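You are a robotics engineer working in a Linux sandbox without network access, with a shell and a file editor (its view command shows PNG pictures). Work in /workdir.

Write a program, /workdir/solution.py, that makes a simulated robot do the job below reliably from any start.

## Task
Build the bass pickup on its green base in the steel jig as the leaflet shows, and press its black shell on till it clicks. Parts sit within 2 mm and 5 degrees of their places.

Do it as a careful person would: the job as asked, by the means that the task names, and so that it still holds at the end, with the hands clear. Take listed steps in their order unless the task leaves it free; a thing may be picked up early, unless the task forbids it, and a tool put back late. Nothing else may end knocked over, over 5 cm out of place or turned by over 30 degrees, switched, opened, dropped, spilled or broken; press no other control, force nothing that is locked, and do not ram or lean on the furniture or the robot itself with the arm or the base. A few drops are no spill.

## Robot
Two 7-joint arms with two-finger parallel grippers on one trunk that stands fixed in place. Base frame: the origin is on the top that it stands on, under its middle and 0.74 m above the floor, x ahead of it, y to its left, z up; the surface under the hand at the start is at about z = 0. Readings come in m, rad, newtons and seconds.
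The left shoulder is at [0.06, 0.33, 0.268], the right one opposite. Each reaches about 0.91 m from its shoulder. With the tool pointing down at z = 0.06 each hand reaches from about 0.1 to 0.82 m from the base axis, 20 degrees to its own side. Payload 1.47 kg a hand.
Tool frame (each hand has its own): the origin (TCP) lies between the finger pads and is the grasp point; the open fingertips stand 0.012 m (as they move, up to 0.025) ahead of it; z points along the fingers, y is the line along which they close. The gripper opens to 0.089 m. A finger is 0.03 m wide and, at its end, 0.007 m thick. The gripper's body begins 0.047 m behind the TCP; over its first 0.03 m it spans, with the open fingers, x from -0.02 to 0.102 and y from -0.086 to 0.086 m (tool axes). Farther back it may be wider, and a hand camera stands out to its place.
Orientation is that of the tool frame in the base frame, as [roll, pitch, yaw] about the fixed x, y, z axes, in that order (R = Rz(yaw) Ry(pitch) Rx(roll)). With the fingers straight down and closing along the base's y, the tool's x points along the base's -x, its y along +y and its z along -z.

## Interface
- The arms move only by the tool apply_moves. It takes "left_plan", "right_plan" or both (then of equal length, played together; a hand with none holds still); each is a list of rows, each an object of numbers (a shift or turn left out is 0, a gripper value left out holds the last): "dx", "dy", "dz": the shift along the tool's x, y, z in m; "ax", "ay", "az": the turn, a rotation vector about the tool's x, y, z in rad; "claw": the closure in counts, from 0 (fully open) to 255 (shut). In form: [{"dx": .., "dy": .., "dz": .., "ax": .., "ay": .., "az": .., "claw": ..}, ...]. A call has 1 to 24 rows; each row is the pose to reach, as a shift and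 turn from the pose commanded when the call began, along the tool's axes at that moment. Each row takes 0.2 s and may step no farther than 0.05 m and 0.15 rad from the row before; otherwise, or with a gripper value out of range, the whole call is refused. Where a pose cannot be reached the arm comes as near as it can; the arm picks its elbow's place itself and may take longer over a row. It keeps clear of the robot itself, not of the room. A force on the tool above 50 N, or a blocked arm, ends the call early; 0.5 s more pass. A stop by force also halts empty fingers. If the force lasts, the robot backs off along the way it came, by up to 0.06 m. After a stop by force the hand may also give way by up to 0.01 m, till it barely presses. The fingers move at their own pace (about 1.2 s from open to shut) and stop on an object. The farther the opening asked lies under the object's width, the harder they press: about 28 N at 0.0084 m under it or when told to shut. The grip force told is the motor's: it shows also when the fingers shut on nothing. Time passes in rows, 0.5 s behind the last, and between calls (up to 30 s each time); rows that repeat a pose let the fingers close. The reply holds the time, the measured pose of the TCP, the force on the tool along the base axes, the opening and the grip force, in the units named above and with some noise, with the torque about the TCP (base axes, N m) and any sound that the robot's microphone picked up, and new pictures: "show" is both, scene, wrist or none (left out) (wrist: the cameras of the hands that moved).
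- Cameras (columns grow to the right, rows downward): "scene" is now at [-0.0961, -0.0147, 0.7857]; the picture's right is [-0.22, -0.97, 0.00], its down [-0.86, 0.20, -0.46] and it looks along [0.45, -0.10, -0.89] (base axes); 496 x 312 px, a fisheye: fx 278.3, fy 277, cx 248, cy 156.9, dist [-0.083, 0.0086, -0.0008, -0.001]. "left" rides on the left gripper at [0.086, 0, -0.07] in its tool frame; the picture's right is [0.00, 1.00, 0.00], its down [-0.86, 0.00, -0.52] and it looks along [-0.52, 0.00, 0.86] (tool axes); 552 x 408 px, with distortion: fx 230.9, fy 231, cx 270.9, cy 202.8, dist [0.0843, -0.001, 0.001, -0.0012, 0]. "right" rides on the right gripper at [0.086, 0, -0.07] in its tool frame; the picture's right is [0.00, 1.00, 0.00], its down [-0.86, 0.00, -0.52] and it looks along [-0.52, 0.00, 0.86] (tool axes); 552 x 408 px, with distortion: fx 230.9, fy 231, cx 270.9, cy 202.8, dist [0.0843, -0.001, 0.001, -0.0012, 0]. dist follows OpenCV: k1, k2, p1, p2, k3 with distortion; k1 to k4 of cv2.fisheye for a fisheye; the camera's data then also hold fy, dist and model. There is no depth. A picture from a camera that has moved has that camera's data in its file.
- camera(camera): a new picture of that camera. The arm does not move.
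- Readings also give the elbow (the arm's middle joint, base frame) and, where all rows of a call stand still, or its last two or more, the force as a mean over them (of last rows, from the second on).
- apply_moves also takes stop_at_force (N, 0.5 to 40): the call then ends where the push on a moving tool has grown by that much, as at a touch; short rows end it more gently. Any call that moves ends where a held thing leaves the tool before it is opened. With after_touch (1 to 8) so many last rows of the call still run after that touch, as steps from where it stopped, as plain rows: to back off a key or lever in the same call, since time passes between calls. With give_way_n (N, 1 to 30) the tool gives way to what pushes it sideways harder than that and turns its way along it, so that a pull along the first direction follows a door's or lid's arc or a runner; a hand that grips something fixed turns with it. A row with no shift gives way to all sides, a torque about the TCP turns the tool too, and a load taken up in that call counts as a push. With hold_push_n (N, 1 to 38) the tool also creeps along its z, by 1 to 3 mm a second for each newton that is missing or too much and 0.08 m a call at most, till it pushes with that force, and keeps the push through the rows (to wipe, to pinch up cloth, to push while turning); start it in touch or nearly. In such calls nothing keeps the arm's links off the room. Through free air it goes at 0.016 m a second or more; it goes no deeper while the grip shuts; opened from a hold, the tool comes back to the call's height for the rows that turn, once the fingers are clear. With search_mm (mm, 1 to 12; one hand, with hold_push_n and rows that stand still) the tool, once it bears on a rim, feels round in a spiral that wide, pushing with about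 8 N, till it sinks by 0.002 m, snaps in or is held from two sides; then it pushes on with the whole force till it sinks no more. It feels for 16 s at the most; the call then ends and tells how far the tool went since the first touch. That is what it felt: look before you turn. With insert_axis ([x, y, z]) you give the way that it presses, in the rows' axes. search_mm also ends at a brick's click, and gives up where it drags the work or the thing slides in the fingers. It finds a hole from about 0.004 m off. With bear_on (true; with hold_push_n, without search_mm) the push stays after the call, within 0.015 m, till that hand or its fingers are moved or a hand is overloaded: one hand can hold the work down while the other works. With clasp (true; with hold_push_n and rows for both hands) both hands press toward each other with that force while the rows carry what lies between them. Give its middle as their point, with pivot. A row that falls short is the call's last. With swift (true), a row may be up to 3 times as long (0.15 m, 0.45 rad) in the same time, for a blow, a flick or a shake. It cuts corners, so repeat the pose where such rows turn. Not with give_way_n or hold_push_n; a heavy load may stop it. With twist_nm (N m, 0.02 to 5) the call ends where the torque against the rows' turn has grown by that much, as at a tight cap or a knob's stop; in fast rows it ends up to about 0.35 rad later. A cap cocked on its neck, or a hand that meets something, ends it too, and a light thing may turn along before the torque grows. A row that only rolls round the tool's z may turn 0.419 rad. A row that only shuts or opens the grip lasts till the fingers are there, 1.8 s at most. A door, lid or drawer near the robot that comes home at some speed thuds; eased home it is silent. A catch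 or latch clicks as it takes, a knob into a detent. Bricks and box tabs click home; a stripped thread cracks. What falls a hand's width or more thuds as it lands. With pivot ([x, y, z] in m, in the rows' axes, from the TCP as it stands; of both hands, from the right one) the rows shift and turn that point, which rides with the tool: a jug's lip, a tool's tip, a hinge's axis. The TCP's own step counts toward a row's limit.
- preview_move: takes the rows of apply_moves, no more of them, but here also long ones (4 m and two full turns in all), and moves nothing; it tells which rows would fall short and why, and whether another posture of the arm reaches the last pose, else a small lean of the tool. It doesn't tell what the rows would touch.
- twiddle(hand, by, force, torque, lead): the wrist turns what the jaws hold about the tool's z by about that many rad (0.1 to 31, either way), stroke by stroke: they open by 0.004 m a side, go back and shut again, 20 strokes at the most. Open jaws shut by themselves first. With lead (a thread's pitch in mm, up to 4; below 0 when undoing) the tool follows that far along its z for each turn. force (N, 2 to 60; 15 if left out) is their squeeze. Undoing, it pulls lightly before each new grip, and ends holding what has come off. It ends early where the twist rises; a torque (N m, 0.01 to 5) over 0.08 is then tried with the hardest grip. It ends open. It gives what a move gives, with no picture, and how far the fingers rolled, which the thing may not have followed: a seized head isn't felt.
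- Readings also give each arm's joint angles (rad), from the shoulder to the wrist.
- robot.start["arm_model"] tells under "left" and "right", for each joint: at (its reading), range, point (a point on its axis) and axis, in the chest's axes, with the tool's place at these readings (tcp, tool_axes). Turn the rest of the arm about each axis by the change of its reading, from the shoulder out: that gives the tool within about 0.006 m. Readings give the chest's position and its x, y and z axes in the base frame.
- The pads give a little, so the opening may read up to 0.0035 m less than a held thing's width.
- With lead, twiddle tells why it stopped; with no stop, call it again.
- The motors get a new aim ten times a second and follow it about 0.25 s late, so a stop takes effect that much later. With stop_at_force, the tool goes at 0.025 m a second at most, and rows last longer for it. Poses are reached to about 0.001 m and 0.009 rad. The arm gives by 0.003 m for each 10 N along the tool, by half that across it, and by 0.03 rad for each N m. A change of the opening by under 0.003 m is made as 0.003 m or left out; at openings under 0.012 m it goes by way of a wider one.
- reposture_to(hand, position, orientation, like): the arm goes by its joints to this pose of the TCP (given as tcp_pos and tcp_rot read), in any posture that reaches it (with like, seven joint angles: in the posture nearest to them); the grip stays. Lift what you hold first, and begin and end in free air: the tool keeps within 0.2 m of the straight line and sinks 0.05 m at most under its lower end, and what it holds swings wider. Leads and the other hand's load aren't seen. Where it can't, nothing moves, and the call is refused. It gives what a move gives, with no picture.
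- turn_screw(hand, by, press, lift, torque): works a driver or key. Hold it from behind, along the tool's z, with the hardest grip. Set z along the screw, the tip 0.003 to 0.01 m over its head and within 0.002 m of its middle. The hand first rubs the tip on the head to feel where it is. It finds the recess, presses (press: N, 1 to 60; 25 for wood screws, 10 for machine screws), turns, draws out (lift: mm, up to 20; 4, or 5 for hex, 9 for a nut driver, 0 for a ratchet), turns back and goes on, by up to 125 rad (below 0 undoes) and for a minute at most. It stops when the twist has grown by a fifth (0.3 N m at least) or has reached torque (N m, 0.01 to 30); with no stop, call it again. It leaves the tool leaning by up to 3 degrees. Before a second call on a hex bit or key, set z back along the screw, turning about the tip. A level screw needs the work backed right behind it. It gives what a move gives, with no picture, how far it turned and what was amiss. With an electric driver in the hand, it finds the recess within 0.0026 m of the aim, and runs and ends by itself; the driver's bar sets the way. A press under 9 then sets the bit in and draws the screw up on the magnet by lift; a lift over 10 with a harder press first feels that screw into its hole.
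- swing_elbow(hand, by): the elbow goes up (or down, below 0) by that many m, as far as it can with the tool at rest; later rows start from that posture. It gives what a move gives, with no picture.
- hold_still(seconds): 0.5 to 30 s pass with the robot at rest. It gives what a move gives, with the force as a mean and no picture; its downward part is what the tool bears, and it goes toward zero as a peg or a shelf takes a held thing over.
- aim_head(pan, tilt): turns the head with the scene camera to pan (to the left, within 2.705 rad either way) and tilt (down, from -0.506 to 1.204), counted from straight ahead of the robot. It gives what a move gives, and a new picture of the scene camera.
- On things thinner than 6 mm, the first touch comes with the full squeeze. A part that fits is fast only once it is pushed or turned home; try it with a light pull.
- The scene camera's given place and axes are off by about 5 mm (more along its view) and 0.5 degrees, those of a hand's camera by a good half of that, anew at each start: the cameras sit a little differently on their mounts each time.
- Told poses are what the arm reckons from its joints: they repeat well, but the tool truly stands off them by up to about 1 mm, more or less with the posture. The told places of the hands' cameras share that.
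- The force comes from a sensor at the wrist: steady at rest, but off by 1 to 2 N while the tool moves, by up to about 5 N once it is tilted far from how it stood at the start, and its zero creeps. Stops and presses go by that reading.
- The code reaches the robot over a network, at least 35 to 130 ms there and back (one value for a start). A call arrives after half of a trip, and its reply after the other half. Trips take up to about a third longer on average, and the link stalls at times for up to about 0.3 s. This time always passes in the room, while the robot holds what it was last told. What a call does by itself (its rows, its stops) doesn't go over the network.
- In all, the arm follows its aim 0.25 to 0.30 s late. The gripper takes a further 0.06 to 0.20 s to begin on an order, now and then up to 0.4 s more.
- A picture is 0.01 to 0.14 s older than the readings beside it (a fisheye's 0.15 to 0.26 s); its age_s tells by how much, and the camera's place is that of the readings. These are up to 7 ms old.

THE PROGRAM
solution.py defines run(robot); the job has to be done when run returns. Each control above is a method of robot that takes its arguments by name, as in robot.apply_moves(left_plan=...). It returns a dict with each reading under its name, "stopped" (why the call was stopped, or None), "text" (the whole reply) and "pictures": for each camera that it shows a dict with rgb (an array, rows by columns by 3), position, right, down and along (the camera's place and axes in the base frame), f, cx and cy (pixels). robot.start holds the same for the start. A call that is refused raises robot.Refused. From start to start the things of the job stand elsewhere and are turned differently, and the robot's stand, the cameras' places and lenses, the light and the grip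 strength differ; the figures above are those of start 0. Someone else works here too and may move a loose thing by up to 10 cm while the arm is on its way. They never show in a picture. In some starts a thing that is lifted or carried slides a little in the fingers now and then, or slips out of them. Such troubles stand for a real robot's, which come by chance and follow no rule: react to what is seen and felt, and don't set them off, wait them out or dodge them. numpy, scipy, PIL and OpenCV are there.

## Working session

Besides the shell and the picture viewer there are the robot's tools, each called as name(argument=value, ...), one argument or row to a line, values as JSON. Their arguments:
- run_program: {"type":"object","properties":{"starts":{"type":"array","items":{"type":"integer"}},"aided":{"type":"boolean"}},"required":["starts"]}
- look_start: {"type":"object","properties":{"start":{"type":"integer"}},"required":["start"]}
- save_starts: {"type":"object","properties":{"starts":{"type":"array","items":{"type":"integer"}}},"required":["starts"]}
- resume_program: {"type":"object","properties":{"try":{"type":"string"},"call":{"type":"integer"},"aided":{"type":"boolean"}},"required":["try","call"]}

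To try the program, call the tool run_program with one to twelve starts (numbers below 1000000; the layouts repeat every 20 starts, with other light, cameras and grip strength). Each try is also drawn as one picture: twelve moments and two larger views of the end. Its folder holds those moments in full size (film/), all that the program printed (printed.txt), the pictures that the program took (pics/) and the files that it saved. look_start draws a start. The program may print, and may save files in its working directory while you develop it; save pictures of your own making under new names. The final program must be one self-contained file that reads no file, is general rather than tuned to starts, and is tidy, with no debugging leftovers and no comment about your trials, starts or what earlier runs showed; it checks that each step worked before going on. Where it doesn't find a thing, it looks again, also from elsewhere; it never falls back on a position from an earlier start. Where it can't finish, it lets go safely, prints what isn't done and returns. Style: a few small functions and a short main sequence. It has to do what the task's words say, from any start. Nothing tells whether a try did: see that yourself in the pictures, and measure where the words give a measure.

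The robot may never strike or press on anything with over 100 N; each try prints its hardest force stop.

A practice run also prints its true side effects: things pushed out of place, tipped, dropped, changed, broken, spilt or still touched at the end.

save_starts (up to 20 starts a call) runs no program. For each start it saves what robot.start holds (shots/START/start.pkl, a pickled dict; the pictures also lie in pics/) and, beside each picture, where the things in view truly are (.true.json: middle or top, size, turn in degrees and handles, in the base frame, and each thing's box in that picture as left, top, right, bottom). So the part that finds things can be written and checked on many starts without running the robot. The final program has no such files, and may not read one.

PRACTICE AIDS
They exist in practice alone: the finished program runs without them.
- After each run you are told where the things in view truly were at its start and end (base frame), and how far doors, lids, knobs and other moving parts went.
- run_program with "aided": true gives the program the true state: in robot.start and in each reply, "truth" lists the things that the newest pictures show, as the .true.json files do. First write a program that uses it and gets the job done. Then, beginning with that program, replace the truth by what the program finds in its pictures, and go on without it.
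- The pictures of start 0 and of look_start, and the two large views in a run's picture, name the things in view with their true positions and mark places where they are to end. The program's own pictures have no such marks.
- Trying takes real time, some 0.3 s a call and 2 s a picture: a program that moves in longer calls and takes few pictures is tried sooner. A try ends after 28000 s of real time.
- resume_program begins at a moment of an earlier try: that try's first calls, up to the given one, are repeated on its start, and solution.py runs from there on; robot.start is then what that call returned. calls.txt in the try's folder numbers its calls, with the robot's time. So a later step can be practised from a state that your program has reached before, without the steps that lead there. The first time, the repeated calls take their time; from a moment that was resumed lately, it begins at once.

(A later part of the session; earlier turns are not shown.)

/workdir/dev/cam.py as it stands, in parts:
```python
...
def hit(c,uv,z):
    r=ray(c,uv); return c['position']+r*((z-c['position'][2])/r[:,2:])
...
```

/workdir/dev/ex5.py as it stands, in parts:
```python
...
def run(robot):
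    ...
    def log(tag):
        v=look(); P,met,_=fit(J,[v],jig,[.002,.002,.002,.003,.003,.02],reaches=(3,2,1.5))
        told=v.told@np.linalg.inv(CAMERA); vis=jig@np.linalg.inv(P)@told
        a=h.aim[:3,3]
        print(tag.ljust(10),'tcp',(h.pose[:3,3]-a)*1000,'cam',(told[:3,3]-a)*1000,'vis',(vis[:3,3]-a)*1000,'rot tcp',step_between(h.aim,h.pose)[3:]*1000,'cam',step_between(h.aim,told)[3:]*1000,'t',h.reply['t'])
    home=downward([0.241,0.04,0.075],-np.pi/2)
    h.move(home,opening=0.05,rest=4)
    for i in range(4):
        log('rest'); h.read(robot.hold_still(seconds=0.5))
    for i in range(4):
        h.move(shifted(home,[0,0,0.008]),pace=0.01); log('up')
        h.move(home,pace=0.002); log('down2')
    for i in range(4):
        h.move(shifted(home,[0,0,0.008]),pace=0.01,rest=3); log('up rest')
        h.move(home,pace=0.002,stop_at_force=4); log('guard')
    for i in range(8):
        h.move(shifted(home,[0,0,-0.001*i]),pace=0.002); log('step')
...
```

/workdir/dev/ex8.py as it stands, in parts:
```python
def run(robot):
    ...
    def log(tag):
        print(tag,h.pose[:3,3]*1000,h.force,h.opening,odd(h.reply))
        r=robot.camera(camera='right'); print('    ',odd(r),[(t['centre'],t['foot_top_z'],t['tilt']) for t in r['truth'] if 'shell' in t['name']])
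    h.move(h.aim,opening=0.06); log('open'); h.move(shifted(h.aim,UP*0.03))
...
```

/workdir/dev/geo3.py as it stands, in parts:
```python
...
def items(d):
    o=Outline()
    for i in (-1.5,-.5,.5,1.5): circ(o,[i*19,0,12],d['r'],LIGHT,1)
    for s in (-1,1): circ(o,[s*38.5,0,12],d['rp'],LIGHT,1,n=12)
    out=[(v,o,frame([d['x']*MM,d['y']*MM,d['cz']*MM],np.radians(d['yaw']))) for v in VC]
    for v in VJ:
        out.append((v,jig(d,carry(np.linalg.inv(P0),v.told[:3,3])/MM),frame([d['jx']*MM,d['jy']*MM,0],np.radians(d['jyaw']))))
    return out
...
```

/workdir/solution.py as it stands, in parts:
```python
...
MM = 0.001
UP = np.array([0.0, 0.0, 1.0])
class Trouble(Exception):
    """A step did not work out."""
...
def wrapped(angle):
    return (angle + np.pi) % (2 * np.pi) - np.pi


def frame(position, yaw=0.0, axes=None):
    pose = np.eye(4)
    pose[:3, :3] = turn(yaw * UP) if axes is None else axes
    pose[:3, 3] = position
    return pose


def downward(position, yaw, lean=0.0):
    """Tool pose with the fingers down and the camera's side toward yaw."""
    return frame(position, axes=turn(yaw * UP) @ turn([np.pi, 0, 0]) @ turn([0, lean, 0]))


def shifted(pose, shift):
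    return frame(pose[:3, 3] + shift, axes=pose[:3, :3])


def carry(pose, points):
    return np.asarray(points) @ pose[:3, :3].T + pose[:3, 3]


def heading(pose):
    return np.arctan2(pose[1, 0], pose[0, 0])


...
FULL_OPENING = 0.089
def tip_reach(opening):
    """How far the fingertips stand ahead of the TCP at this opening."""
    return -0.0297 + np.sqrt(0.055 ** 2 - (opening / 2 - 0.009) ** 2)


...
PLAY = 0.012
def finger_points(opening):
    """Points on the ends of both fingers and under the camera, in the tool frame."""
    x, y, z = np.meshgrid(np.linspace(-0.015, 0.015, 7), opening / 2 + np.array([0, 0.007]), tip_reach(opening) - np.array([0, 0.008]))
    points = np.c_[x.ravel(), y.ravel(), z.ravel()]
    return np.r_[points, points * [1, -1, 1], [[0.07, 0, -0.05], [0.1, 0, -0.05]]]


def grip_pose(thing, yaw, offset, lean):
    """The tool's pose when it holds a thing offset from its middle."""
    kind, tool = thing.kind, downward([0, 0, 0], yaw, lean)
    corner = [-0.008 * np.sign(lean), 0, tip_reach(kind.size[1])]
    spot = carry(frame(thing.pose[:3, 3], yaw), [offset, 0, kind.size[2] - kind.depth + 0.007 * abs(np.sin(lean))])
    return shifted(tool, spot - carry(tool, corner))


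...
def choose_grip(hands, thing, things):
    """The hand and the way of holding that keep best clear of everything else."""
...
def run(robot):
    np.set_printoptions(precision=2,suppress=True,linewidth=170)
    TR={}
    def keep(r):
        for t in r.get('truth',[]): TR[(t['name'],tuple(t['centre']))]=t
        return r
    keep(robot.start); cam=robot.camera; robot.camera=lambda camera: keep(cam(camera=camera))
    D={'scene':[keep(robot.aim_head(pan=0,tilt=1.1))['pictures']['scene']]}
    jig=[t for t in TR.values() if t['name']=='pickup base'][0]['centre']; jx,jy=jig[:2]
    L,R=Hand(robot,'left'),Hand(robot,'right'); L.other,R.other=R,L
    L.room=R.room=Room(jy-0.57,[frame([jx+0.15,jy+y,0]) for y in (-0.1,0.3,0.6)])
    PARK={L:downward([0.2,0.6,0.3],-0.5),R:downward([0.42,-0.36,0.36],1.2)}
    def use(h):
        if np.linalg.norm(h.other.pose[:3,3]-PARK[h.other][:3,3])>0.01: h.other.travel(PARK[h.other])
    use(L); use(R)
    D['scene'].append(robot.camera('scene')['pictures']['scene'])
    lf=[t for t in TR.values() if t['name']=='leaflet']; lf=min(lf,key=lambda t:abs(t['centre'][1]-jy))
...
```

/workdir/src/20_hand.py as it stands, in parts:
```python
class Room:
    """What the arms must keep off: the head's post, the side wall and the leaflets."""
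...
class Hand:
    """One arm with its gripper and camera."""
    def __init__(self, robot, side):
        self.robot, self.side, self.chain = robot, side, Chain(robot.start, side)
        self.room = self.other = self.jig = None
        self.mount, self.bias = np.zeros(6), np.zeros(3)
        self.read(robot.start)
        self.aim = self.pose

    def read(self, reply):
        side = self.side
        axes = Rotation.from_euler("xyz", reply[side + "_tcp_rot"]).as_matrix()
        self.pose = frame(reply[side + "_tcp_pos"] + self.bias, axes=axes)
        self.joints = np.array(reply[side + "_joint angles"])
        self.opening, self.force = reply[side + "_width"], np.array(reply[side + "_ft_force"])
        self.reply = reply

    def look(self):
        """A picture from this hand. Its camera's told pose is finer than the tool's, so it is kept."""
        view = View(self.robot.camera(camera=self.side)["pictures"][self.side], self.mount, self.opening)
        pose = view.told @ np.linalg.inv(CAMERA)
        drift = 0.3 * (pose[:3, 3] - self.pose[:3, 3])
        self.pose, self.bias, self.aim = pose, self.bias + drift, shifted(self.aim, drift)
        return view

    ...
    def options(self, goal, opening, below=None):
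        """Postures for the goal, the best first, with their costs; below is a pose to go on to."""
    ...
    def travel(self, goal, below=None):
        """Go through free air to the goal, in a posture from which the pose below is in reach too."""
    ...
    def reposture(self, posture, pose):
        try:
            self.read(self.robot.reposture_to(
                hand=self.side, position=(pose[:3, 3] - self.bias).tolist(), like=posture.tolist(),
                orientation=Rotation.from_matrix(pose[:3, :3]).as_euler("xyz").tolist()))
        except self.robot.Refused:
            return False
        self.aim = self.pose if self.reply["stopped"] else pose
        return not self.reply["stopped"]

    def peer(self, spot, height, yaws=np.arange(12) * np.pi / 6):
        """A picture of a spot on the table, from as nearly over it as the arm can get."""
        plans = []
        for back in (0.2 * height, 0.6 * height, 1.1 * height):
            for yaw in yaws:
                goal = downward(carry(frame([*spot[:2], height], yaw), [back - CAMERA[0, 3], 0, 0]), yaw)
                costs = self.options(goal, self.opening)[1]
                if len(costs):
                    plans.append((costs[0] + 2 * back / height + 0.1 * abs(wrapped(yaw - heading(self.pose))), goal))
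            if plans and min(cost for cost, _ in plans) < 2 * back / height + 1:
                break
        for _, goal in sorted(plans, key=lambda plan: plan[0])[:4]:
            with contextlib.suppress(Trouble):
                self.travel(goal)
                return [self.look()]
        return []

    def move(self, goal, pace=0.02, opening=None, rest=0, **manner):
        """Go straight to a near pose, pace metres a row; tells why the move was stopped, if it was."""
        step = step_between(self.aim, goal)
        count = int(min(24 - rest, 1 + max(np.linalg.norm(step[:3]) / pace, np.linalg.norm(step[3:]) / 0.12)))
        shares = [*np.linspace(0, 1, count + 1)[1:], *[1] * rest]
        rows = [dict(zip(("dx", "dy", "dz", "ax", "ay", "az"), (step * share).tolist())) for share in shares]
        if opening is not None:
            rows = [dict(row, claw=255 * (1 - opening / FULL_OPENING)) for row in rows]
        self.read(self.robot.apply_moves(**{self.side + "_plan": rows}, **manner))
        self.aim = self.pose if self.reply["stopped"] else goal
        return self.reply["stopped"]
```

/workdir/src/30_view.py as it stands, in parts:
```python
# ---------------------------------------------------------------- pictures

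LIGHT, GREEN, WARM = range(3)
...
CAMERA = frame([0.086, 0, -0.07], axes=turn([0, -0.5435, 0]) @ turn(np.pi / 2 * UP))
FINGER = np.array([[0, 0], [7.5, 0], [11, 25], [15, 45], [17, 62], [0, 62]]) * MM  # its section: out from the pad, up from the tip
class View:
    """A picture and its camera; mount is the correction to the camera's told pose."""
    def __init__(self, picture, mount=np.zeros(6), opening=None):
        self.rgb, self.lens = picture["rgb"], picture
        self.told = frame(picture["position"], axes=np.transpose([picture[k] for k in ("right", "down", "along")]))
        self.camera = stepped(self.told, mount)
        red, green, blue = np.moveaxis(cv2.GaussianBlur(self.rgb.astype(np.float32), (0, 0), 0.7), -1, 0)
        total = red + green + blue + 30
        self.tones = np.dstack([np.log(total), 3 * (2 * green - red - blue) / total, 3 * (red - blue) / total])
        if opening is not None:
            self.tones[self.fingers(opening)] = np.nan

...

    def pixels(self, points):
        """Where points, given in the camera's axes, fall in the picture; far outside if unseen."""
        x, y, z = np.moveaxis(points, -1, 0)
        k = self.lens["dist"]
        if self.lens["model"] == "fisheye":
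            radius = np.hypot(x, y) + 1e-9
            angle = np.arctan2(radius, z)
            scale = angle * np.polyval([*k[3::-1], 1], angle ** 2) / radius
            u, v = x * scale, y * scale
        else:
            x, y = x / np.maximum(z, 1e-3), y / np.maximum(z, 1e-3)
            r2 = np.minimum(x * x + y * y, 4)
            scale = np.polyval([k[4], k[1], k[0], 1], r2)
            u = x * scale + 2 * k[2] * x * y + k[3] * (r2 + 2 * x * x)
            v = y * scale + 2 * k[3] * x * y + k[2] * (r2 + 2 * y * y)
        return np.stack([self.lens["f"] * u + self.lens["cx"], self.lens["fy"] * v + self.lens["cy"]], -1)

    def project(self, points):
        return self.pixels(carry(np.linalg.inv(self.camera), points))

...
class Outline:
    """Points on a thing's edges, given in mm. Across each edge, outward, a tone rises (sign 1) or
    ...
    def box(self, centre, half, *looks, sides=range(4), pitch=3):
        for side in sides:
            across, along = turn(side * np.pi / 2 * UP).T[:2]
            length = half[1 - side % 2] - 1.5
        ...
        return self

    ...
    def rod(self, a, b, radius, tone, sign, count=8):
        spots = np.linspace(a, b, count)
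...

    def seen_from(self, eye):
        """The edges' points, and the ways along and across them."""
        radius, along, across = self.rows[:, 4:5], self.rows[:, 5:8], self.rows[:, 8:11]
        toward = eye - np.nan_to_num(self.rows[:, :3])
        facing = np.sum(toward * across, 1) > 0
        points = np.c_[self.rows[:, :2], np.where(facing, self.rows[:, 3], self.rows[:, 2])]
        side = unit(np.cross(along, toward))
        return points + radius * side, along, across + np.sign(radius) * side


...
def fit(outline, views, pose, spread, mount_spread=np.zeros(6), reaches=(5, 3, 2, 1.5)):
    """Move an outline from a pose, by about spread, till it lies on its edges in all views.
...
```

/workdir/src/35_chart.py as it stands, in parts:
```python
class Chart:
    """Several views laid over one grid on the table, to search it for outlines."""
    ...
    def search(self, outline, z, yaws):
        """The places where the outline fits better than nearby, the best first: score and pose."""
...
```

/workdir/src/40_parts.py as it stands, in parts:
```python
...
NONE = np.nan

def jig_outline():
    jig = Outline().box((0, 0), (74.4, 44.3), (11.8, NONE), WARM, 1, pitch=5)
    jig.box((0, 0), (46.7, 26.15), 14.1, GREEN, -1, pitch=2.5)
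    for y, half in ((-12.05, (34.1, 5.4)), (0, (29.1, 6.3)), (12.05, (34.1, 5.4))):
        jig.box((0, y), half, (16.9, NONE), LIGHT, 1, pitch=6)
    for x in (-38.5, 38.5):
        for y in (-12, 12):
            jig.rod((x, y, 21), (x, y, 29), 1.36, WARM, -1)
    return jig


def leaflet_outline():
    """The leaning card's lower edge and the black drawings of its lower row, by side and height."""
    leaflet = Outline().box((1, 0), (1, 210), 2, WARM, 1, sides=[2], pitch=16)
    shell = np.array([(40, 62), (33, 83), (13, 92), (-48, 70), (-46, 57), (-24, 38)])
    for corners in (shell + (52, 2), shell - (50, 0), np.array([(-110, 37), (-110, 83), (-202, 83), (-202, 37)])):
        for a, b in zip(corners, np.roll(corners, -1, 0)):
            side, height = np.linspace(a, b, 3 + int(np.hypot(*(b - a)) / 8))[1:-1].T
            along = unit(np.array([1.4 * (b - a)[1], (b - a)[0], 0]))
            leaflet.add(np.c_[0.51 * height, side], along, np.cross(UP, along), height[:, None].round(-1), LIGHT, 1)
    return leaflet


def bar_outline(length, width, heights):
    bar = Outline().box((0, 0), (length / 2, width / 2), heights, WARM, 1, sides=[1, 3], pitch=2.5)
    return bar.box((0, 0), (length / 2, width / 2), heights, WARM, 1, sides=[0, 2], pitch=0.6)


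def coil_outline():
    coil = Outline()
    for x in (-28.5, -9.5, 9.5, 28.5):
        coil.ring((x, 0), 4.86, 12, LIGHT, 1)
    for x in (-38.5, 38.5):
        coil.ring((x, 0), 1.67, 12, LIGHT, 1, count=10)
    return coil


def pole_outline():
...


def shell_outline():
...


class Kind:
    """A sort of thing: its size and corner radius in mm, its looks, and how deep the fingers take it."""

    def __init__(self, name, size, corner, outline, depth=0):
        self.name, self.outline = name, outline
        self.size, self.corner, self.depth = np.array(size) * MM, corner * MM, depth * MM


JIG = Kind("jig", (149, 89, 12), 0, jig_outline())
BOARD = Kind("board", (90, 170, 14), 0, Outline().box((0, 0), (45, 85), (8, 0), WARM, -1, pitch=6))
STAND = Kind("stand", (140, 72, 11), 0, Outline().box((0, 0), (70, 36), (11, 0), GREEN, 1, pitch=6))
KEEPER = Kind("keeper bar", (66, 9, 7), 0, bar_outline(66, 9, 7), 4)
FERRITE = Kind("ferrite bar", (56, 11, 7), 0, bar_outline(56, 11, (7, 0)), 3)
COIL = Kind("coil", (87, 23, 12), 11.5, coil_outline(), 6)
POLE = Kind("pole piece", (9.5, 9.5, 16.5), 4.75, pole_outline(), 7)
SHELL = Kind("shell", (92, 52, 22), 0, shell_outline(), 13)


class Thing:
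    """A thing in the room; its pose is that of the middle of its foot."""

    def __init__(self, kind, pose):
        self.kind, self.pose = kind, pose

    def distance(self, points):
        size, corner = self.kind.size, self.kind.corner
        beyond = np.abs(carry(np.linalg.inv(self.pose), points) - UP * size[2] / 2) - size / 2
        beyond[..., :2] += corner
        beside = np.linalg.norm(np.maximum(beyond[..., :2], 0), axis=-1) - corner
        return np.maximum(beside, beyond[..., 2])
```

View /workdir/tmp/a.png

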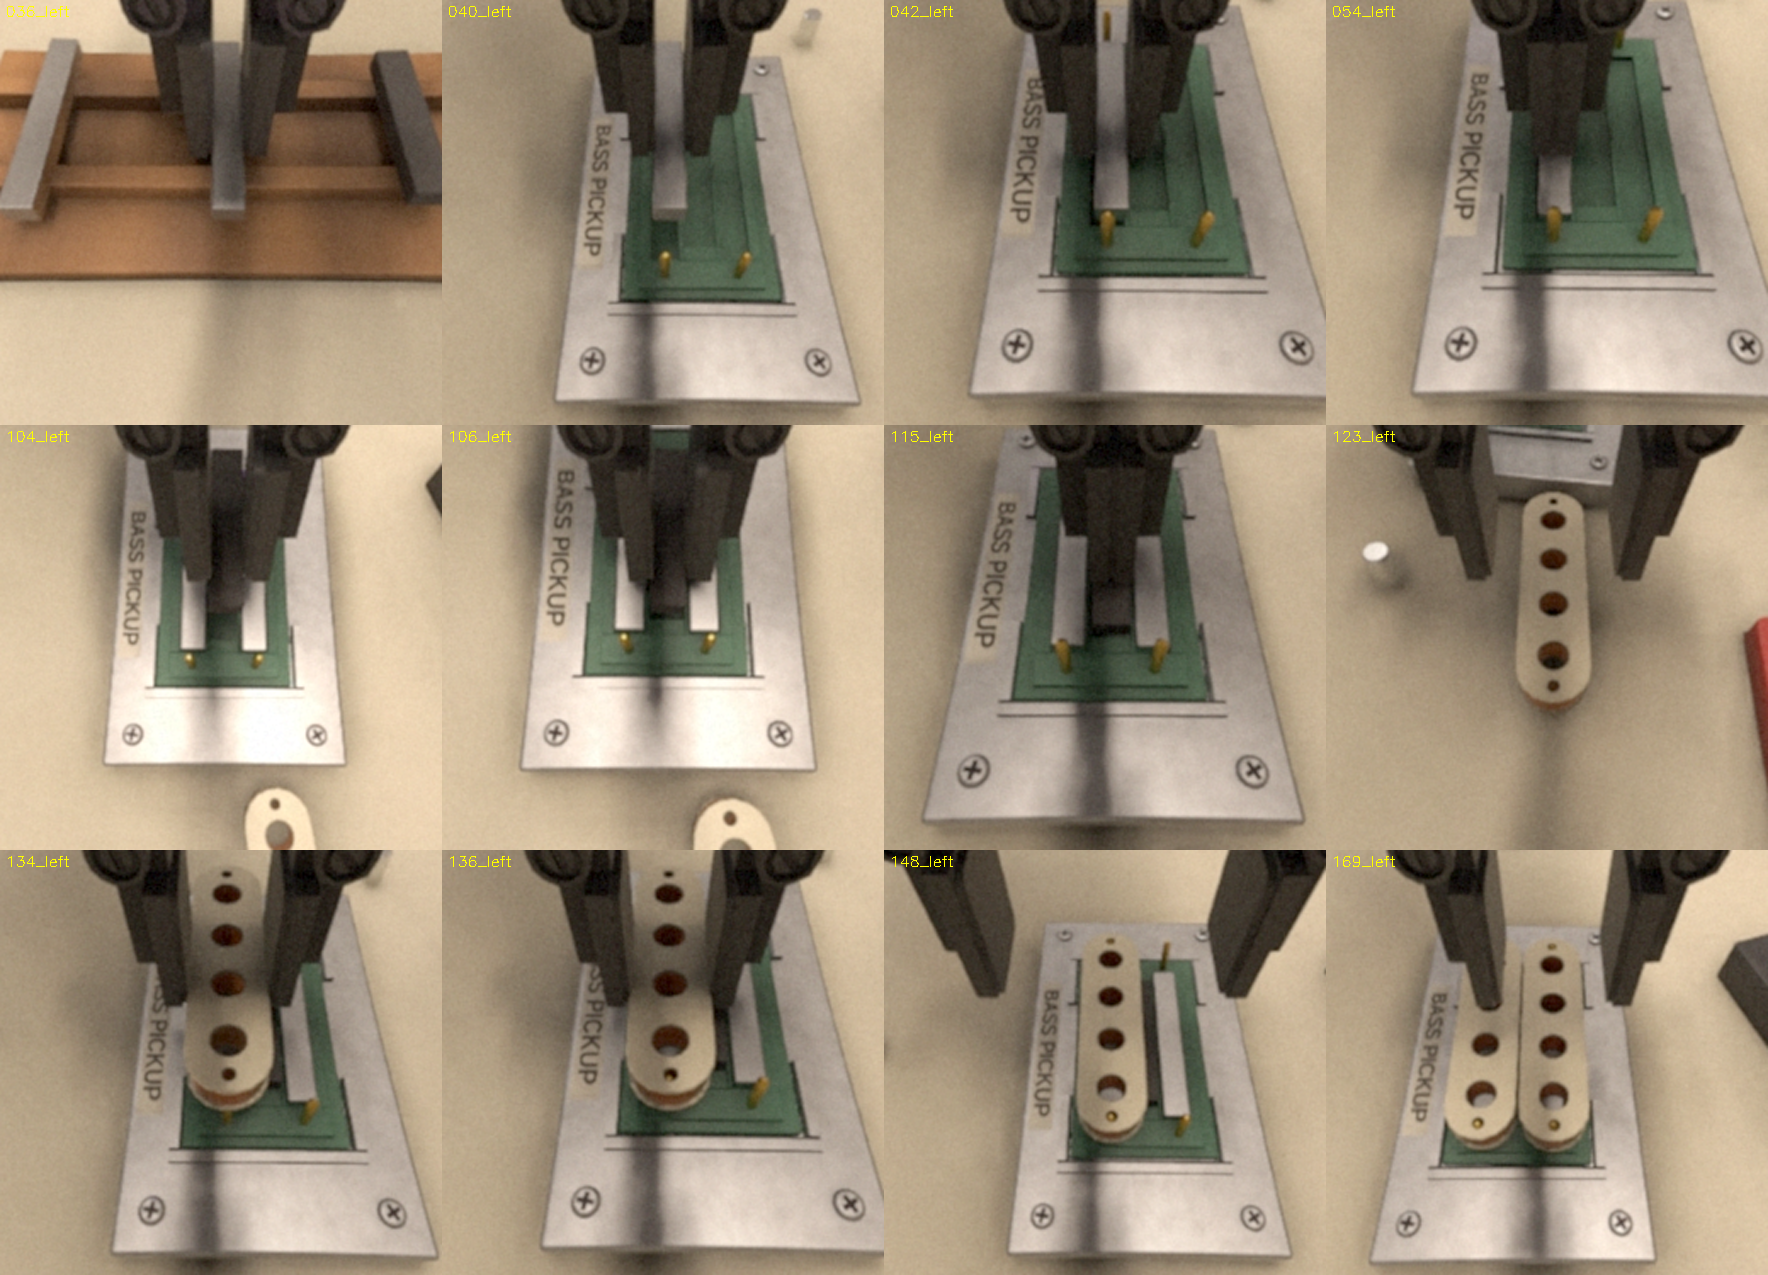

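```bash
cd /workdir; python - <<'E'
p='src/20_hand.py'; s=open(p).read()
a=s.index('    def peer('); b=s.index('    def move(')
s=s[:a]+'''    def peer(self, spot, height, yaws=np.arange(12) * np.pi / 6, lean=0.0):
        """A picture of a spot on the table, from as nearly over it as the camera can get."""
        plans = []
        for slant in (0.1, 0.4, 0.7):
            for yaw in yaws:
                tool = downward([0, 0, 0], yaw, lean)
                eye = carry(frame([*spot[:2], height], yaw), [slant * height, 0, 0])
                goal = shifted(tool, eye - carry(tool, CAMERA[:3, 3]))
                costs = self.options(goal, self.opening)[1]
                if len(costs):
                    plans.append((costs[0] + 3 * slant + 0.1 * abs(wrapped(yaw - heading(self.pose))), goal))
            if plans and min(cost for cost, _ in plans) < 3 * slant + 1:
                break
        for _, goal in sorted(plans, key=lambda plan: plan[0])[:4]:
            with contextlib.suppress(Trouble):
                self.travel(goal)
                return [self.look()]
        return []

'''+s[b:]
s=s.replace('''        self.room = self.other = self.jig = None
''','''        self.room = self.other = self.jig = self.load = None
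        self.sense, self.clicked = 1 if side == "right" else -1, False
''')
s=s.replace('''        self.reply = reply
''','''        self.reply, self.clicked = reply, self.clicked or "heard: snap" in reply["text"]
''')
s=s.rstrip('\n')+'''

    def grip(self, opening):
        self.move(self.aim, opening=opening)

    def rise(self, height):
        """Go straight up till the fingertips are at least this high."""
        climb = height - carry(self.pose, finger_points(self.opening))[:-2, 2].min()
        if climb > 0:
            self.move(shifted(self.aim, climb * UP), pace=0.01)


'''
open(p,'w').write(s)

p='src/30_view.py'; s=open(p).read()
a=s.index('        if opening is not None:'); b=s.index('    def pixels(')
s=s[:a]+'''        for side in () if opening is None else (-1, 1):
            corners = [[x, side * (opening / 2 + y), tip_reach(opening) - z] for y, z in FINGER for x in (-.015, .015)]
            self.hide(carry(self.told @ np.linalg.inv(CAMERA), corners))

    def hide(self, corners):
        """Leave out the part of the picture that a body with these corners covers."""
        mask = np.zeros(self.rgb.shape[:2], np.uint8)
        cv2.fillConvexPoly(mask, cv2.convexHull(self.project(corners).round().astype(np.int32)), 1)
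        self.tones[mask > 0] = np.nan

'''+s[b:]
s=s.replace('''    def seen_from(self, eye):''','''    def join(self, other, place=(0, 0, 0)):
        self.rows = np.r_[self.rows, other.rows + np.r_[place, place[2], np.zeros(9)]]
        return self

    def seen_from(self, eye):''')
open(p,'w').write(s)

p='src/40_parts.py'; s=open(p).read()
a=s.index('def jig_outline'); b=s.index('def leaflet_outline')
s=s[:a]+'''def base_outline(bare=True):
    base = Outline().box((0, 0), (46.7, 26.15), 14.1, GREEN, -1, pitch=2.5)
    if bare:
        for y, half in ((-12.05, (34.1, 5.4)), (0, (29.1, 6.3)), (12.05, (34.1, 5.4))):
            base.box((0, y), half, (16.9, NONE), LIGHT, 1, pitch=6)
    return base


def pins_outline(*sides):
    pins = Outline()
    for x, y in itertools.product((-38.5, 38.5), sides):
        pins.rod((x, y, 21), (x, y, 29), 1.36, WARM, -1)
    return pins


def jig_outline():
    plate = Outline().box((0, 0), (74.4, 44.3), (11.8, NONE), WARM, 1, pitch=5)
    return plate.join(base_outline()).join(pins_outline(-12, 12))


'''+s[b:]
a=s.index('def bar_outline'); b=s.index('def coil_outline')
s=s[:a]+'''def bar_outline(length, width, heights, tone):
    bar = Outline().box((0, 0), (length / 2, width / 2), heights, tone, 1, sides=[1, 3], pitch=2.5)
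    return bar.box((0, 0), (length / 2, width / 2), heights, tone, 1, sides=[0, 2], pitch=0.6)


'''+s[b:]
a=s.index('class Kind'); b=s.index('class Thing')
s=s[:a]+'''class Kind:
    """A sort of thing: its size and corner radius in mm, how it looks where it lies and how well that must
    fit, how deep the fingers take it, and how it looks over the base."""

    def __init__(self, name, size, corner, outline, least, depth=0, over_base=None):
        self.name, self.outline, self.least, self.over_base = name, outline, least, over_base or outline
        self.size, self.corner, self.depth = np.array(size) * MM, corner * MM, depth * MM


JIG = Kind("jig", (149, 89, 18), 0, jig_outline(), 0.3)
BOARD = Kind("board", (90, 170, 14), 0, Outline().box((0, 0), (45, 85), (8, 0), WARM, -1, pitch=6), 0.6)
STAND = Kind("stand", (140, 72, 11), 0, Outline().box((0, 0), (70, 36), (11, 0), GREEN, 1, pitch=6), 0.6)
KEEPER = Kind("keeper bar", (66, 9, 7), 0, bar_outline(66, 9, 7, WARM), 0.6, 4, bar_outline(66, 9, (7, 0), GREEN))
FERRITE = Kind("ferrite bar", (56, 11, 7), 0, bar_outline(56, 11, (7, 0), WARM), 0.6, 3, bar_outline(56, 11, (7, 0), GREEN))
COIL = Kind("coil", (87, 23, 12), 11.5, coil_outline(), 0.55, 6)
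POLE = Kind("pole piece", (9.5, 9.5, 16.5), 4.75, pole_outline(), 0.35, 7)
SHELL = Kind("shell", (92, 52, 22), 0, shell_outline(), 0.6, 13)


'''+s[b:]
a=s.index('class Thing')
s=s[:a]+'''class Thing:
    """A thing in the room; its pose is that of the middle of its foot."""

    def __init__(self, kind, pose, score=1.0):
        self.kind, self.pose, self.score = kind, pose, score

    def distance(self, points, level=False):
        """How far points lie outside the thing, or with level, outside its footprint."""
        size, corner = self.kind.size, self.kind.corner
        beyond = np.abs(carry(np.linalg.inv(self.pose), points) - UP * size[2] / 2) - size / 2
        beyond[..., :2] += corner
        beside = np.linalg.norm(np.maximum(beyond[..., :2], 0), axis=-1) - corner
        return beside if level else np.maximum(beside, beyond[..., 2])

    def corners(self, margin=0.0):
        signs = np.array(list(itertools.product((-1, 1), repeat=3)))
        return carry(self.pose, signs * (self.kind.size / 2 + margin) + UP * self.kind.size[2] / 2)

    def overlaps(self, other):
        spine = np.outer(np.linspace(-1, 1, 9), [max(self.kind.size[0] - self.kind.size[1], 0) / 2, 0, 0])
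        return other.distance(carry(self.pose, spine), level=True).min() < 4 * MM


'''
open(p,'w').write(s)
E
cat > src/50_bench.py <<'E'
# ---------------------------------------------------------------- finding things

HALF_TURN = np.arange(60) * np.pi / 60
CLEAR = 0.05  # what is carried at this height passes over everything on the table
BOARD_TOP = BOARD.size[2]


def find_jig_and_leaflet(robot):
    for pan, tilt in ((0, 1.1), (0.3, 1.0), (-0.3, 1.0), (0, 0.9), (0.6, 1.15), (-0.6, 1.15)):
        chart = Chart([View(robot.aim_head(pan=pan, tilt=tilt)["pictures"]["scene"])], (0.05, -0.5), (0.75, 0.5), 3 * MM)
        jigs = chart.search(JIG.outline, 0, HALF_TURN - np.pi)
        leaflets = chart.search(leaflet_outline(), 0, np.radians(np.arange(-20, 21)))
        note("scene", jigs[0][0], leaflets[0][0])
        if jigs and leaflets and jigs[0][0] > JIG.least and leaflets[0][0] > 0.4:
            return jigs[0][1], leaflets[0][1]
    raise Trouble("the jig and its leaflet were not found")


class Bench:
    """Both hands, and what is known of the things on the table."""

    def __init__(self, robot):
        self.robot = robot
        self.hands = right, left = Hand(robot, "right"), Hand(robot, "left")
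        right.other, left.other = left, right
        self.fixed, self.things, self.jig, self.room, self.surveys = [], [], None, None, 0

    def get_bearings(self):
        jig, leaflet = find_jig_and_leaflet(self.robot)
        self.lay_out(jig, leaflet)
        views = self.calibrate(self.hands[0])
        self.lay_out(self.hands[0].jig, shifted(leaflet, (self.hands[0].jig - jig)[:3, 3] * [1, 1, 0]))
        views += self.sweep(self.hands[0]) + self.calibrate(self.hands[1]) + self.sweep(self.hands[1])
        self.take_stock(views)

    def lay_out(self, jig, leaflet):
        x, y = jig[:2, 3]
        self.jig, self.fixed = jig, [Thing(JIG, jig)]
        self.room = Room(y - 0.57, [leaflet, frame([x + 0.18, y + 0.58, 0])])
        self.low, self.high = np.array([0.03, y - 0.52]), np.array([x + 0.38, y + 0.4])
        for hand in self.hands:
            hand.room = self.room

    def park(self, hand):
        spot = downward([0.42, -0.36, 0.36], 1.2) if hand.side == "right" else downward([0.2, 0.6, 0.3], -0.5)
        if np.linalg.norm((hand.pose - spot)[:3, 3]) > 0.01:
            hand.travel(spot)

    def overlook(self, hand, turned=0.0, back=0.0):
        """A picture of the jig from close above."""
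        yaw = heading(self.jig) + (hand.sense + 1) * np.pi / 2 + turned
        hand.travel(downward(carry(frame(self.jig[:3, 3], yaw), [-back, 0, 0.08]), yaw))
        return hand.look()

    def calibrate(self, hand):
        """Learn from all round the jig where it stands for this hand and how the camera sits."""
        self.park(hand.other)
        views = []
        for quarters, back in ((2, 0.04), (1, 0.01), (0, 0.04), (0, 0)):
            with contextlib.suppress(Trouble):
                views.append(self.overlook(hand, -hand.sense * quarters * np.pi / 2, back))
        chart = Chart(views, self.jig[:2, 3] - 0.12, self.jig[:2, 3] + 0.12)
        for _, guess in chart.search(JIG.outline, 0, heading(self.jig) + np.radians([-3, 0, 3]))[:3]:
            hand.jig, met, hand.mount = fit(JIG.outline, views, guess, [.005, .005, .001, .002, .002, .05],
                                            [.003] * 3 + [.006] * 3, reaches=(9, 6, 4, 2, 1.5, 1.5))
            note("jig", hand.side, len(views), hand.jig, met, hand.mount * 1000)
            if met > 0.4:
                return [View(view.lens, hand.mount, hand.opening) for view in views]
        raise Trouble(f"the {hand.side} hand's camera did not find the jig")

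    def sweep(self, hand):
        """Pictures of this hand's side of the table; each survey takes them from other places."""
        self.park(hand.other)
        x, y = self.jig[:2, 3]
        ahead, aside = 0.04 * np.sin(2.4 * self.surveys), 0.04 * np.sin(1.5 * self.surveys)
        spots = [(0.16, 0.1), (0.18, 0.29), (x + 0.16, 0.29), (x + 0.15, 0.08)]
        return [view for along, out in spots
                for view in hand.peer((along + ahead, y - hand.sense * (out + aside)), 0.22, lean=0.35)]

    def survey(self):
        self.surveys += 1
        first = min(self.hands, key=lambda hand: hand.pose[2, 3])
        self.take_stock(self.sweep(first) + self.sweep(first.other))

    def take_stock(self, views):
        self.things = self.census(Chart(views, self.low, self.high))
        note("stock", [(t.kind.name[:4], t.pose, t.score) for t in self.things])

    def census(self, chart):
        """The loose things on a chart, the plainest first; a board or stand seen there is kept as fixed."""
        for kind in (BOARD, STAND):
            for score, pose in chart.search(kind.outline, 0, HALF_TURN)[:1]:
                if score > max([kind.least] + [thing.score for thing in self.fixed if thing.kind is kind]):
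                    self.fixed = [thing for thing in self.fixed if thing.kind is not kind] + [Thing(kind, pose, score)]
        levels = ((SHELL, 0), (COIL, 0), (KEEPER, BOARD_TOP), (FERRITE, BOARD_TOP), (POLE, 0))
        hits = [Thing(kind, pose, score) for kind, z in levels
                for score, pose in chart.search(kind.outline, z, [0] if kind is POLE else HALF_TURN) if score > kind.least]
        found = []
        for thing in sorted(hits, key=lambda hit: (hit.kind is POLE, -hit.score)):
            others = found + [other for other in self.fixed if other.kind.size[2] > thing.pose[2, 3] + MM]
            if self.on_table(thing.pose[:3, 3]) and not any(thing.overlaps(other) for other in others):
                found.append(thing)
        return found

    def on_table(self, spot):
        feet = [np.linalg.norm((spot - hand.chain.shoulder)[:2]) for hand in self.hands]
        return self.room.distance(spot) > 0.005 and min(feet) > 0.08

    def revise(self, views, spot, radius):
        """Put what the views show round a spot in place of what was thought to lie there."""
        found = self.census(Chart(views, spot[:2] - radius - 0.05, spot[:2] + radius + 0.05))
        found = [new for new in found if np.linalg.norm((new.pose[:3, 3] - spot)[:2]) < radius
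                 and not (new.kind is POLE and any(new.overlaps(old) for old in self.things if old.kind is not POLE))]
        self.things = found + [old for old in self.things if not any(new.overlaps(old) for new in found)]
        return found

    def candidates(self, kind):
        """The things of a kind, the plainest first; the table is searched again while there is none."""
        for _ in range(3):
            if any(thing.kind is kind for thing in self.things):
                break
            self.survey()
        return sorted((thing for thing in self.things if thing.kind is kind), key=lambda thing: -thing.score)


E
cat > src/65_pick.py <<'E'
def close_in(bench, kind):
    """Go to a thing of this kind and see it from above; gives the hand, the thing and the view."""
    for _ in range(8):
        for thing in bench.candidates(kind)[:1]:
            spot = thing.pose[:3, 3]
            hand, (yaw, _, _) = choose_grip(bench.hands, thing, bench.fixed + bench.things)
            bench.park(hand.other)
            bench.things.remove(thing)
            views = hand.peer(spot, 0.15, [yaw]) or hand.peer(spot, 0.15) or hand.peer(spot, 0.22, lean=0.35)
            for new in bench.revise(views, spot, 0.06):
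                if new.kind is kind and np.linalg.norm(new.pose[:3, 3] - spot) < 0.01:
                    return hand, new, views
            print(f"the {kind.name} is no longer at {spot.round(3)}")
            bench.revise(hand.peer(spot, 0.22, lean=0.35), spot, 0.13)
    raise Trouble(f"no {kind.name} was found")


def pick(bench, kind):
    """Take a thing of this kind and lift it; gives the hand that holds it."""
    hand, thing, views = close_in(bench, kind)
    _, (yaw, offset, lean) = choose_grip([hand], thing, bench.fixed + bench.things)
    note("pick", kind.name, hand.side, thing.pose, thing.score, np.degrees(yaw), offset * 1000, lean)
    pose = grip_pose(thing, yaw, offset, lean)
    hand.travel(shifted(pose, 0.045 * UP), pose)
    hand.move(shifted(pose, 0.022 * UP), opening=kind.size[1] + PLAY, rest=5)
    views.append(hand.look())
    bench.things.remove(thing)
    spread = [.003, .003, .001, .002, .002, .0001 if kind is POLE else .05]
    thing.pose, met, _ = fit(kind.outline, views, thing.pose, spread)
    met = min(met, fit(kind.outline, views[-1:], thing.pose, np.array(spread) / 4, reaches=(2,))[1])
    note("  fit", thing.pose, met, true=(kind, thing.pose))
    if met < 0.3:
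        raise Trouble(f"the {kind.name} is no longer under the hand")
    if kind is not POLE:
        yaw = heading(thing.pose) + np.pi * (np.cos(yaw - heading(thing.pose)) < 0)
    pose = grip_pose(thing, yaw, offset, lean)
    hand.move(shifted(pose, 0.018 * UP))
    if hand.move(pose, pace=0.004, stop_at_force=4):
        raise Trouble(f"the fingers met something beside the {kind.name}")
    hand.look()
    hand.grip(0)
    held = np.linalg.inv(hand.pose) @ frame(thing.pose[:3, 3], heading(hand.pose))
    held[1, 3] = 0
    hand.load = Thing(kind, held)
    check_grip(hand)
    hand.move(shifted(hand.aim, (CLEAR - thing.pose[2, 3]) * UP), pace=0.01)
    check_grip(hand)
    return hand


def check_grip(hand):
    kind = hand.load.kind
    if abs(hand.opening - kind.size[1]) > 1.5 * MM:
        note("  opening", hand.opening * 1000, hand.pose)
        raise Trouble(f"the {kind.name} is not in the fingers")


E
cat > src/70_build.py <<'E'
# ---------------------------------------------------------------- building

class Step:
    """A part's place on the base, the height at which it meets its guide, and that of what is under the fingers; in mm."""

    def __init__(self, kind, place, rim, floor):
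        self.kind, self.place, self.rim, self.floor = kind, np.array(place) * MM, rim * MM, floor * MM


STEPS = [Step(KEEPER, (0, -12, 14.5), 17.5, 17.5), Step(KEEPER, (0, 12, 14.5), 17.5, 17.5),
         Step(FERRITE, (0, 0, 14.5), 17.5, 21.5),
         Step(COIL, (0, -12, 21.5), 34, 21.5), Step(COIL, (0, 12, 21.5), 34, 33.5),
         *(Step(POLE, (x, y, 21.5), 33.5, 34.5) for x in (-28.5, -9.5, 9.5, 28.5) for y in (-12, 12)),
         Step(SHELL, (0, 0, 14.5), 38, 14.5)]


class Work:
    """The pickup so far, and how its base lies in the jig."""

    def __init__(self):
        self.done, self.play = [], np.eye(4)

    def outline(self):
        coils = [step.place for step in self.done if step.kind is COIL]
        outline = base_outline(bare=not self.done).join(pins_outline(*(-12, 12)[len(coils):]))
        for place in coils:
            outline.join(COIL.outline, place)
        return outline

    def measure(self, hand, view):
        base, met, _ = fit(self.outline(), [view], hand.jig @ self.play, [.001, .001, .0001, .0001, .0001, .01], reaches=(4, 2, 1.5))
        note("  base", np.linalg.inv(hand.jig) @ base, met, true=(JIG, base))
        if met > 0.25:
            self.play = np.linalg.inv(hand.jig) @ base

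    def seat(self, hand, step, turned):
        return hand.jig @ self.play @ frame(step.place, turned)


def measure_load(hand, view):
    load = hand.load
    pose, met, _ = fit(load.kind.over_base, [view], hand.pose @ load.pose, [.002, .0002, .001, .002, .03, .005])
    note("  load", np.linalg.inv(hand.pose @ load.pose) @ pose, met, true=(load.kind, hand.pose @ load.pose))
    view.hide(Thing(load.kind, hand.pose @ load.pose).corners(MM))


def insert(hand, work, step):
    """Carry the held part over its place, lower it in and let go."""
    def tool(height):
        return shifted(work.seat(hand, step, turned) @ np.linalg.inv(hand.load.pose), (height - step.place[2]) * UP)

    def foot():
        return (np.linalg.inv(hand.jig) @ hand.pose @ hand.load.pose)[2, 3]

    turned = (hand.sense + 1) * np.pi / 2
    hand.travel(tool(CLEAR), tool(step.place[2]))
    check_grip(hand)
    view = hand.look()
    measure_load(hand, view)
    work.measure(hand, view)
    hover = step.rim + 2.5 * MM
    hand.move(shifted(hand.aim, (tool(hover) - hand.pose)[:3, 3]), pace=0.005, stop_at_force=4)
    view = hand.look()
    measure_load(hand, view)
    work.measure(hand, view)
    for _ in range(3):
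        miss = (tool(hover) - hand.pose)[:3, 3] * [1, 1, 0]
        note("  miss", miss * 1000)
        if np.abs(miss).max() < 0.55 * MM:
            break
        hand.move(shifted(hand.aim, miss))
        hand.look()
    check_grip(hand)
    tips = carry(np.linalg.inv(hand.load.pose), finger_points(hand.opening))[:-2, 2].min()
    lowest = max(step.place[2] - 1.5 * MM, step.floor + 0.7 * MM - tips)
    hand.move(shifted(hand.aim, (lowest - foot()) * UP), pace=1.5 * MM, stop_at_force=4)
    note("  in", foot() * 1000, lowest * 1000, hand.force, bool(hand.reply["stopped"]))
    if hand.reply["stopped"] and foot() > max(lowest, step.place[2]) + 1.5 * MM:
        hand.move(hand.aim, rest=2, hold_push_n=8, search_mm=2.5)
        hand.aim = hand.pose
        note("  search", foot() * 1000, (hand.pose - tool(hover))[:2, 3] * 1000, hand.force, hand.reply["text"][:200])
    hand.grip(step.kind.size[1] + 7 * MM)
    hand.load = None
    hand.rise(CLEAR)


def touch(hand, work, step, opening, force):
    """Lower the fingertips on a part till they push with this force; gives the height at which they do."""
    def tool(height):
        seat = work.seat(hand, step, (hand.sense + 1) * np.pi / 2)
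        return downward(seat[:3, 3] + (height - step.place[2] + tip_reach(opening)) * UP, heading(seat))

    top = step.place[2] + step.kind.size[2]
    hand.travel(tool(CLEAR), tool(top))
    hand.grip(opening)
    hand.move(tool(top - 2 * MM - 0.35 * MM * force), pace=2 * MM, stop_at_force=force)
    height = (np.linalg.inv(hand.jig) @ hand.pose)[2, 3] - tip_reach(opening)
    note("  touch", (height - top) * 1000, hand.force, hand.opening * 1000, hand.clicked)
    hand.rise(CLEAR)
    return height - top


def check(bench, hand, work, step):
    if step.kind is SHELL:
        touch(hand, work, step, 0.038, 4)
        touch(hand, work, step, 0.038, 24)
        touch(hand, work, step, 0.038, 4)
    elif step.kind is not POLE:
        touch(hand, work, step, 0, 4)
    work.done.append(step)
    hand.grip(0.07)
    view = bench.overlook(hand)
    work.measure(hand, view)
    pose, met, _ = fit(step.kind.over_base, [view], work.seat(hand, step, 0), [.001, .001, .0002, .001, .001, .01], reaches=(3, 2, 1.5))
    note("  placed", np.linalg.inv(work.seat(hand, step, 0)) @ pose, met, true=(step.kind, work.seat(hand, step, 0)))


def add_part(bench, work, step):
    for _ in range(5):
        try:
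            hand = pick(bench, step.kind)
            insert(hand, work, step)
            return check(bench, hand, work, step)
        except Trouble as trouble:
            print(trouble)
            let_go(bench)
            note("  lost", look=bench)
    raise Trouble(f"the {step.kind.name} could not be put in")


def let_go(bench):
    for hand in bench.hands:
        if hand.pose[2, 3] < 0.15:
            hand.grip(min(hand.opening + 0.01, FULL_OPENING))
            hand.load = None
            hand.rise(CLEAR)
            hand.grip(0.07)


def run(robot):
    bench, work = Bench(robot), Work()
    try:
        bench.get_bearings()
        for step in STEPS:
            add_part(bench, work, step)
    except Trouble as trouble:
        print(f"{trouble}; not done:", ", ".join(step.kind.name for step in STEPS[len(work.done):]))
    for hand in bench.hands:
        bench.park(hand)
E
cat > dev/log.py <<'E'


import pickle, sys, time
LOG = open("log.txt", "w"); TRUTH = {"now": [], "n": 0}
NAMES = {"jig": "pickup base", "keeper bar": "keeper", "ferrite bar": "ferrite", "coil": "coil", "pole piece": "pole p", "shell": "shell"}
def fmt(v):
    if isinstance(v, np.ndarray) and v.shape == (4, 4):
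        e = np.degrees(Rotation.from_matrix(v[:3, :3]).as_euler("xyz"))
        return "<%.1f %.1f %.1f|%.1f %.1f %.1f>" % (*(v[:3, 3] * 1000), *e)
    if isinstance(v, np.ndarray): return "[" + " ".join("%.1f" % x for x in v.ravel()) + "]"
    if isinstance(v, (float, np.floating)): return "%.2f" % v
    if isinstance(v, (list, tuple)): return "(" + " ".join(fmt(x) for x in v) + ")"
    return str(v).replace("\n", " / ")
def note(*a, true=None, look=None):
    s = " ".join(fmt(v) for v in a)
    if true is not None:
        T = [t for t in TRUTH["now"] if NAMES.get(true[0].name, "pole p") in t["name"]]
        if T:
            t = min(T, key=lambda t: np.linalg.norm(np.array(t["centre"][:2]) - true[1][:2, 3]))
            d = true[1][:3, :3].T @ (np.r_[t["centre"][:2], t["foot_top_z"][0]] - true[1][:3, 3]) * 1000
            s += " TRUE %s yaw %.0f tilt %s" % (fmt(d), (t["yaw"] - np.degrees(heading(true[1])) + 90) % 180 - 90, t.get("tilt"))
    print("%d %s" % (TRUTH["n"], s), file=LOG, flush=True)
_print = print
def print(*a, **k):
    _print(*a, **k)
    if "file" not in k: _print("%d !!" % TRUTH["n"], *a, file=LOG, flush=True)
_run = run
def run(robot):
    PICS = []
    def wrap(name):
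        f = getattr(robot, name)
        def g(**k):
            TRUTH["n"] += 1
            r = f(**k)
            if r.get("pictures"):
                TRUTH["now"] = r.get("truth", [])
                PICS.append((TRUTH["n"], {c: {a: b for a, b in p.items() if a != "rgb"} for c, p in r["pictures"].items()}, TRUTH["now"]))
            for l in r["text"].split("\n"):
                if "heard" in l: note("  HEARD", name, l)
            return r
        setattr(robot, name, g)
    for name in ("camera", "aim_head", "apply_moves", "reposture_to", "hold_still"): wrap(name)
    try: _run(robot)
    finally:
        pickle.dump(PICS, open("truth.pkl", "wb")); _print("calls", TRUTH["n"], "pics", len(PICS), "cpu", round(time.process_time()))
E
cat > mk.sh <<'E'
#!/bin/bash
# mk.sh [extra dev files] -> development build;  mk.sh final -> clean build
cd /workdir
if [ "$1" = final ]; then cat src/*.py | grep -v '^ *note(' > solution.py; else cat src/*.py "$@" dev/log.py > solution.py; fi
python -m py_compile solution.py && wc -l solution.py
E
chmod +x mk.sh; ./mk.sh; python -m pyflakes solution.py 2>&1 | head; sed -i 's/^for f in sorted(glob.glob(.\/workdir\/src/def note(*a,**k): pass\n&/' dev/lib.py
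```

```text
1063 solution.py
python3.13: No module named pyflakes
```

run_program(
  starts=[0],
  aided=true,
)

```text
start 0: the program ran to its end; ended at 584 s after 405 calls; force stops 0; side effects: none; picture: runs/014_start0/film.png
truly, at the start (base frame, m): ferrite bar middle [0.239, 0.249, 0.018], turned -79.0 degrees; keeper bar middle [0.293, 0.259, 0.018], turned -79.0 degrees; keeper bar middle [0.347, 0.269, 0.018], turned -79.0 degrees; pickup coil middle [0.263, -0.085, 0.006], turned 97.0 degrees; pickup coil middle [0.223, -0.245, 0.006], turned 47.0 degrees; pole piece middle [0.361, -0.078, 0.008], turned -6.0 degrees; pole piece middle [0.358, -0.017, 0.008], turned 5.0 degrees; pole piece middle [0.305, 0.14, 0.008], turned 64.0 degrees; pole piece middle [0.387, -0.016, 0.008], turned 164.0 degrees; pole piece middle [0.343, -0.327, 0.008], turned 2.0 degrees; pickup shell middle [0.374, 0.057, 0.011], turned 108.0 degrees; pole stand middle [0.366, -0.16, 0.006], turned -90.0 degrees; leaflet middle [0.571, -0.02, 0.133], turned -93.0 degrees; ribbed board middle [0.293, 0.259, 0.007], turned -79.0 degrees; pickup base middle [0.241, 0.04, 0.023], turned -90.0 degrees; scrap tray middle [0.316, 0.46, 0.014], turned -90.0 degrees
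truly, at the end (base frame, m): ferrite bar middle [0.242, 0.041, 0.018], turned 90.0 degrees; keeper bar middle [0.254, 0.041, 0.018], turned 90.0 degrees; pickup coil middle [0.23, 0.04, 0.028], turned -90.0 degrees; pole piece middle [0.253, 0.031, 0.03], turned -12.0 degrees; pole piece middle [0.23, 0.05, 0.03], turned 40.0 degrees; pole piece middle [0.253, 0.069, 0.03], turned 58.0 degrees; pickup shell middle [0.241, 0.04, 0.026], turned -89.0 degrees; scrap tray middle [0.316, 0.46, 0.014], turned -90.0 degrees; rusty plate middle [0.316, 0.85, 0.019], turned 0.0 degrees; pole stand middle [0.366, -0.16, 0.006], turned -90.0 degrees; leaflet middle [0.589, 0.66, 0.133], turned -90.0 degrees
the keeper bar is no longer at [0.348 0.267 0.014]
the coil is no longer under the hand
calls 405 pics 120 cpu 67
```

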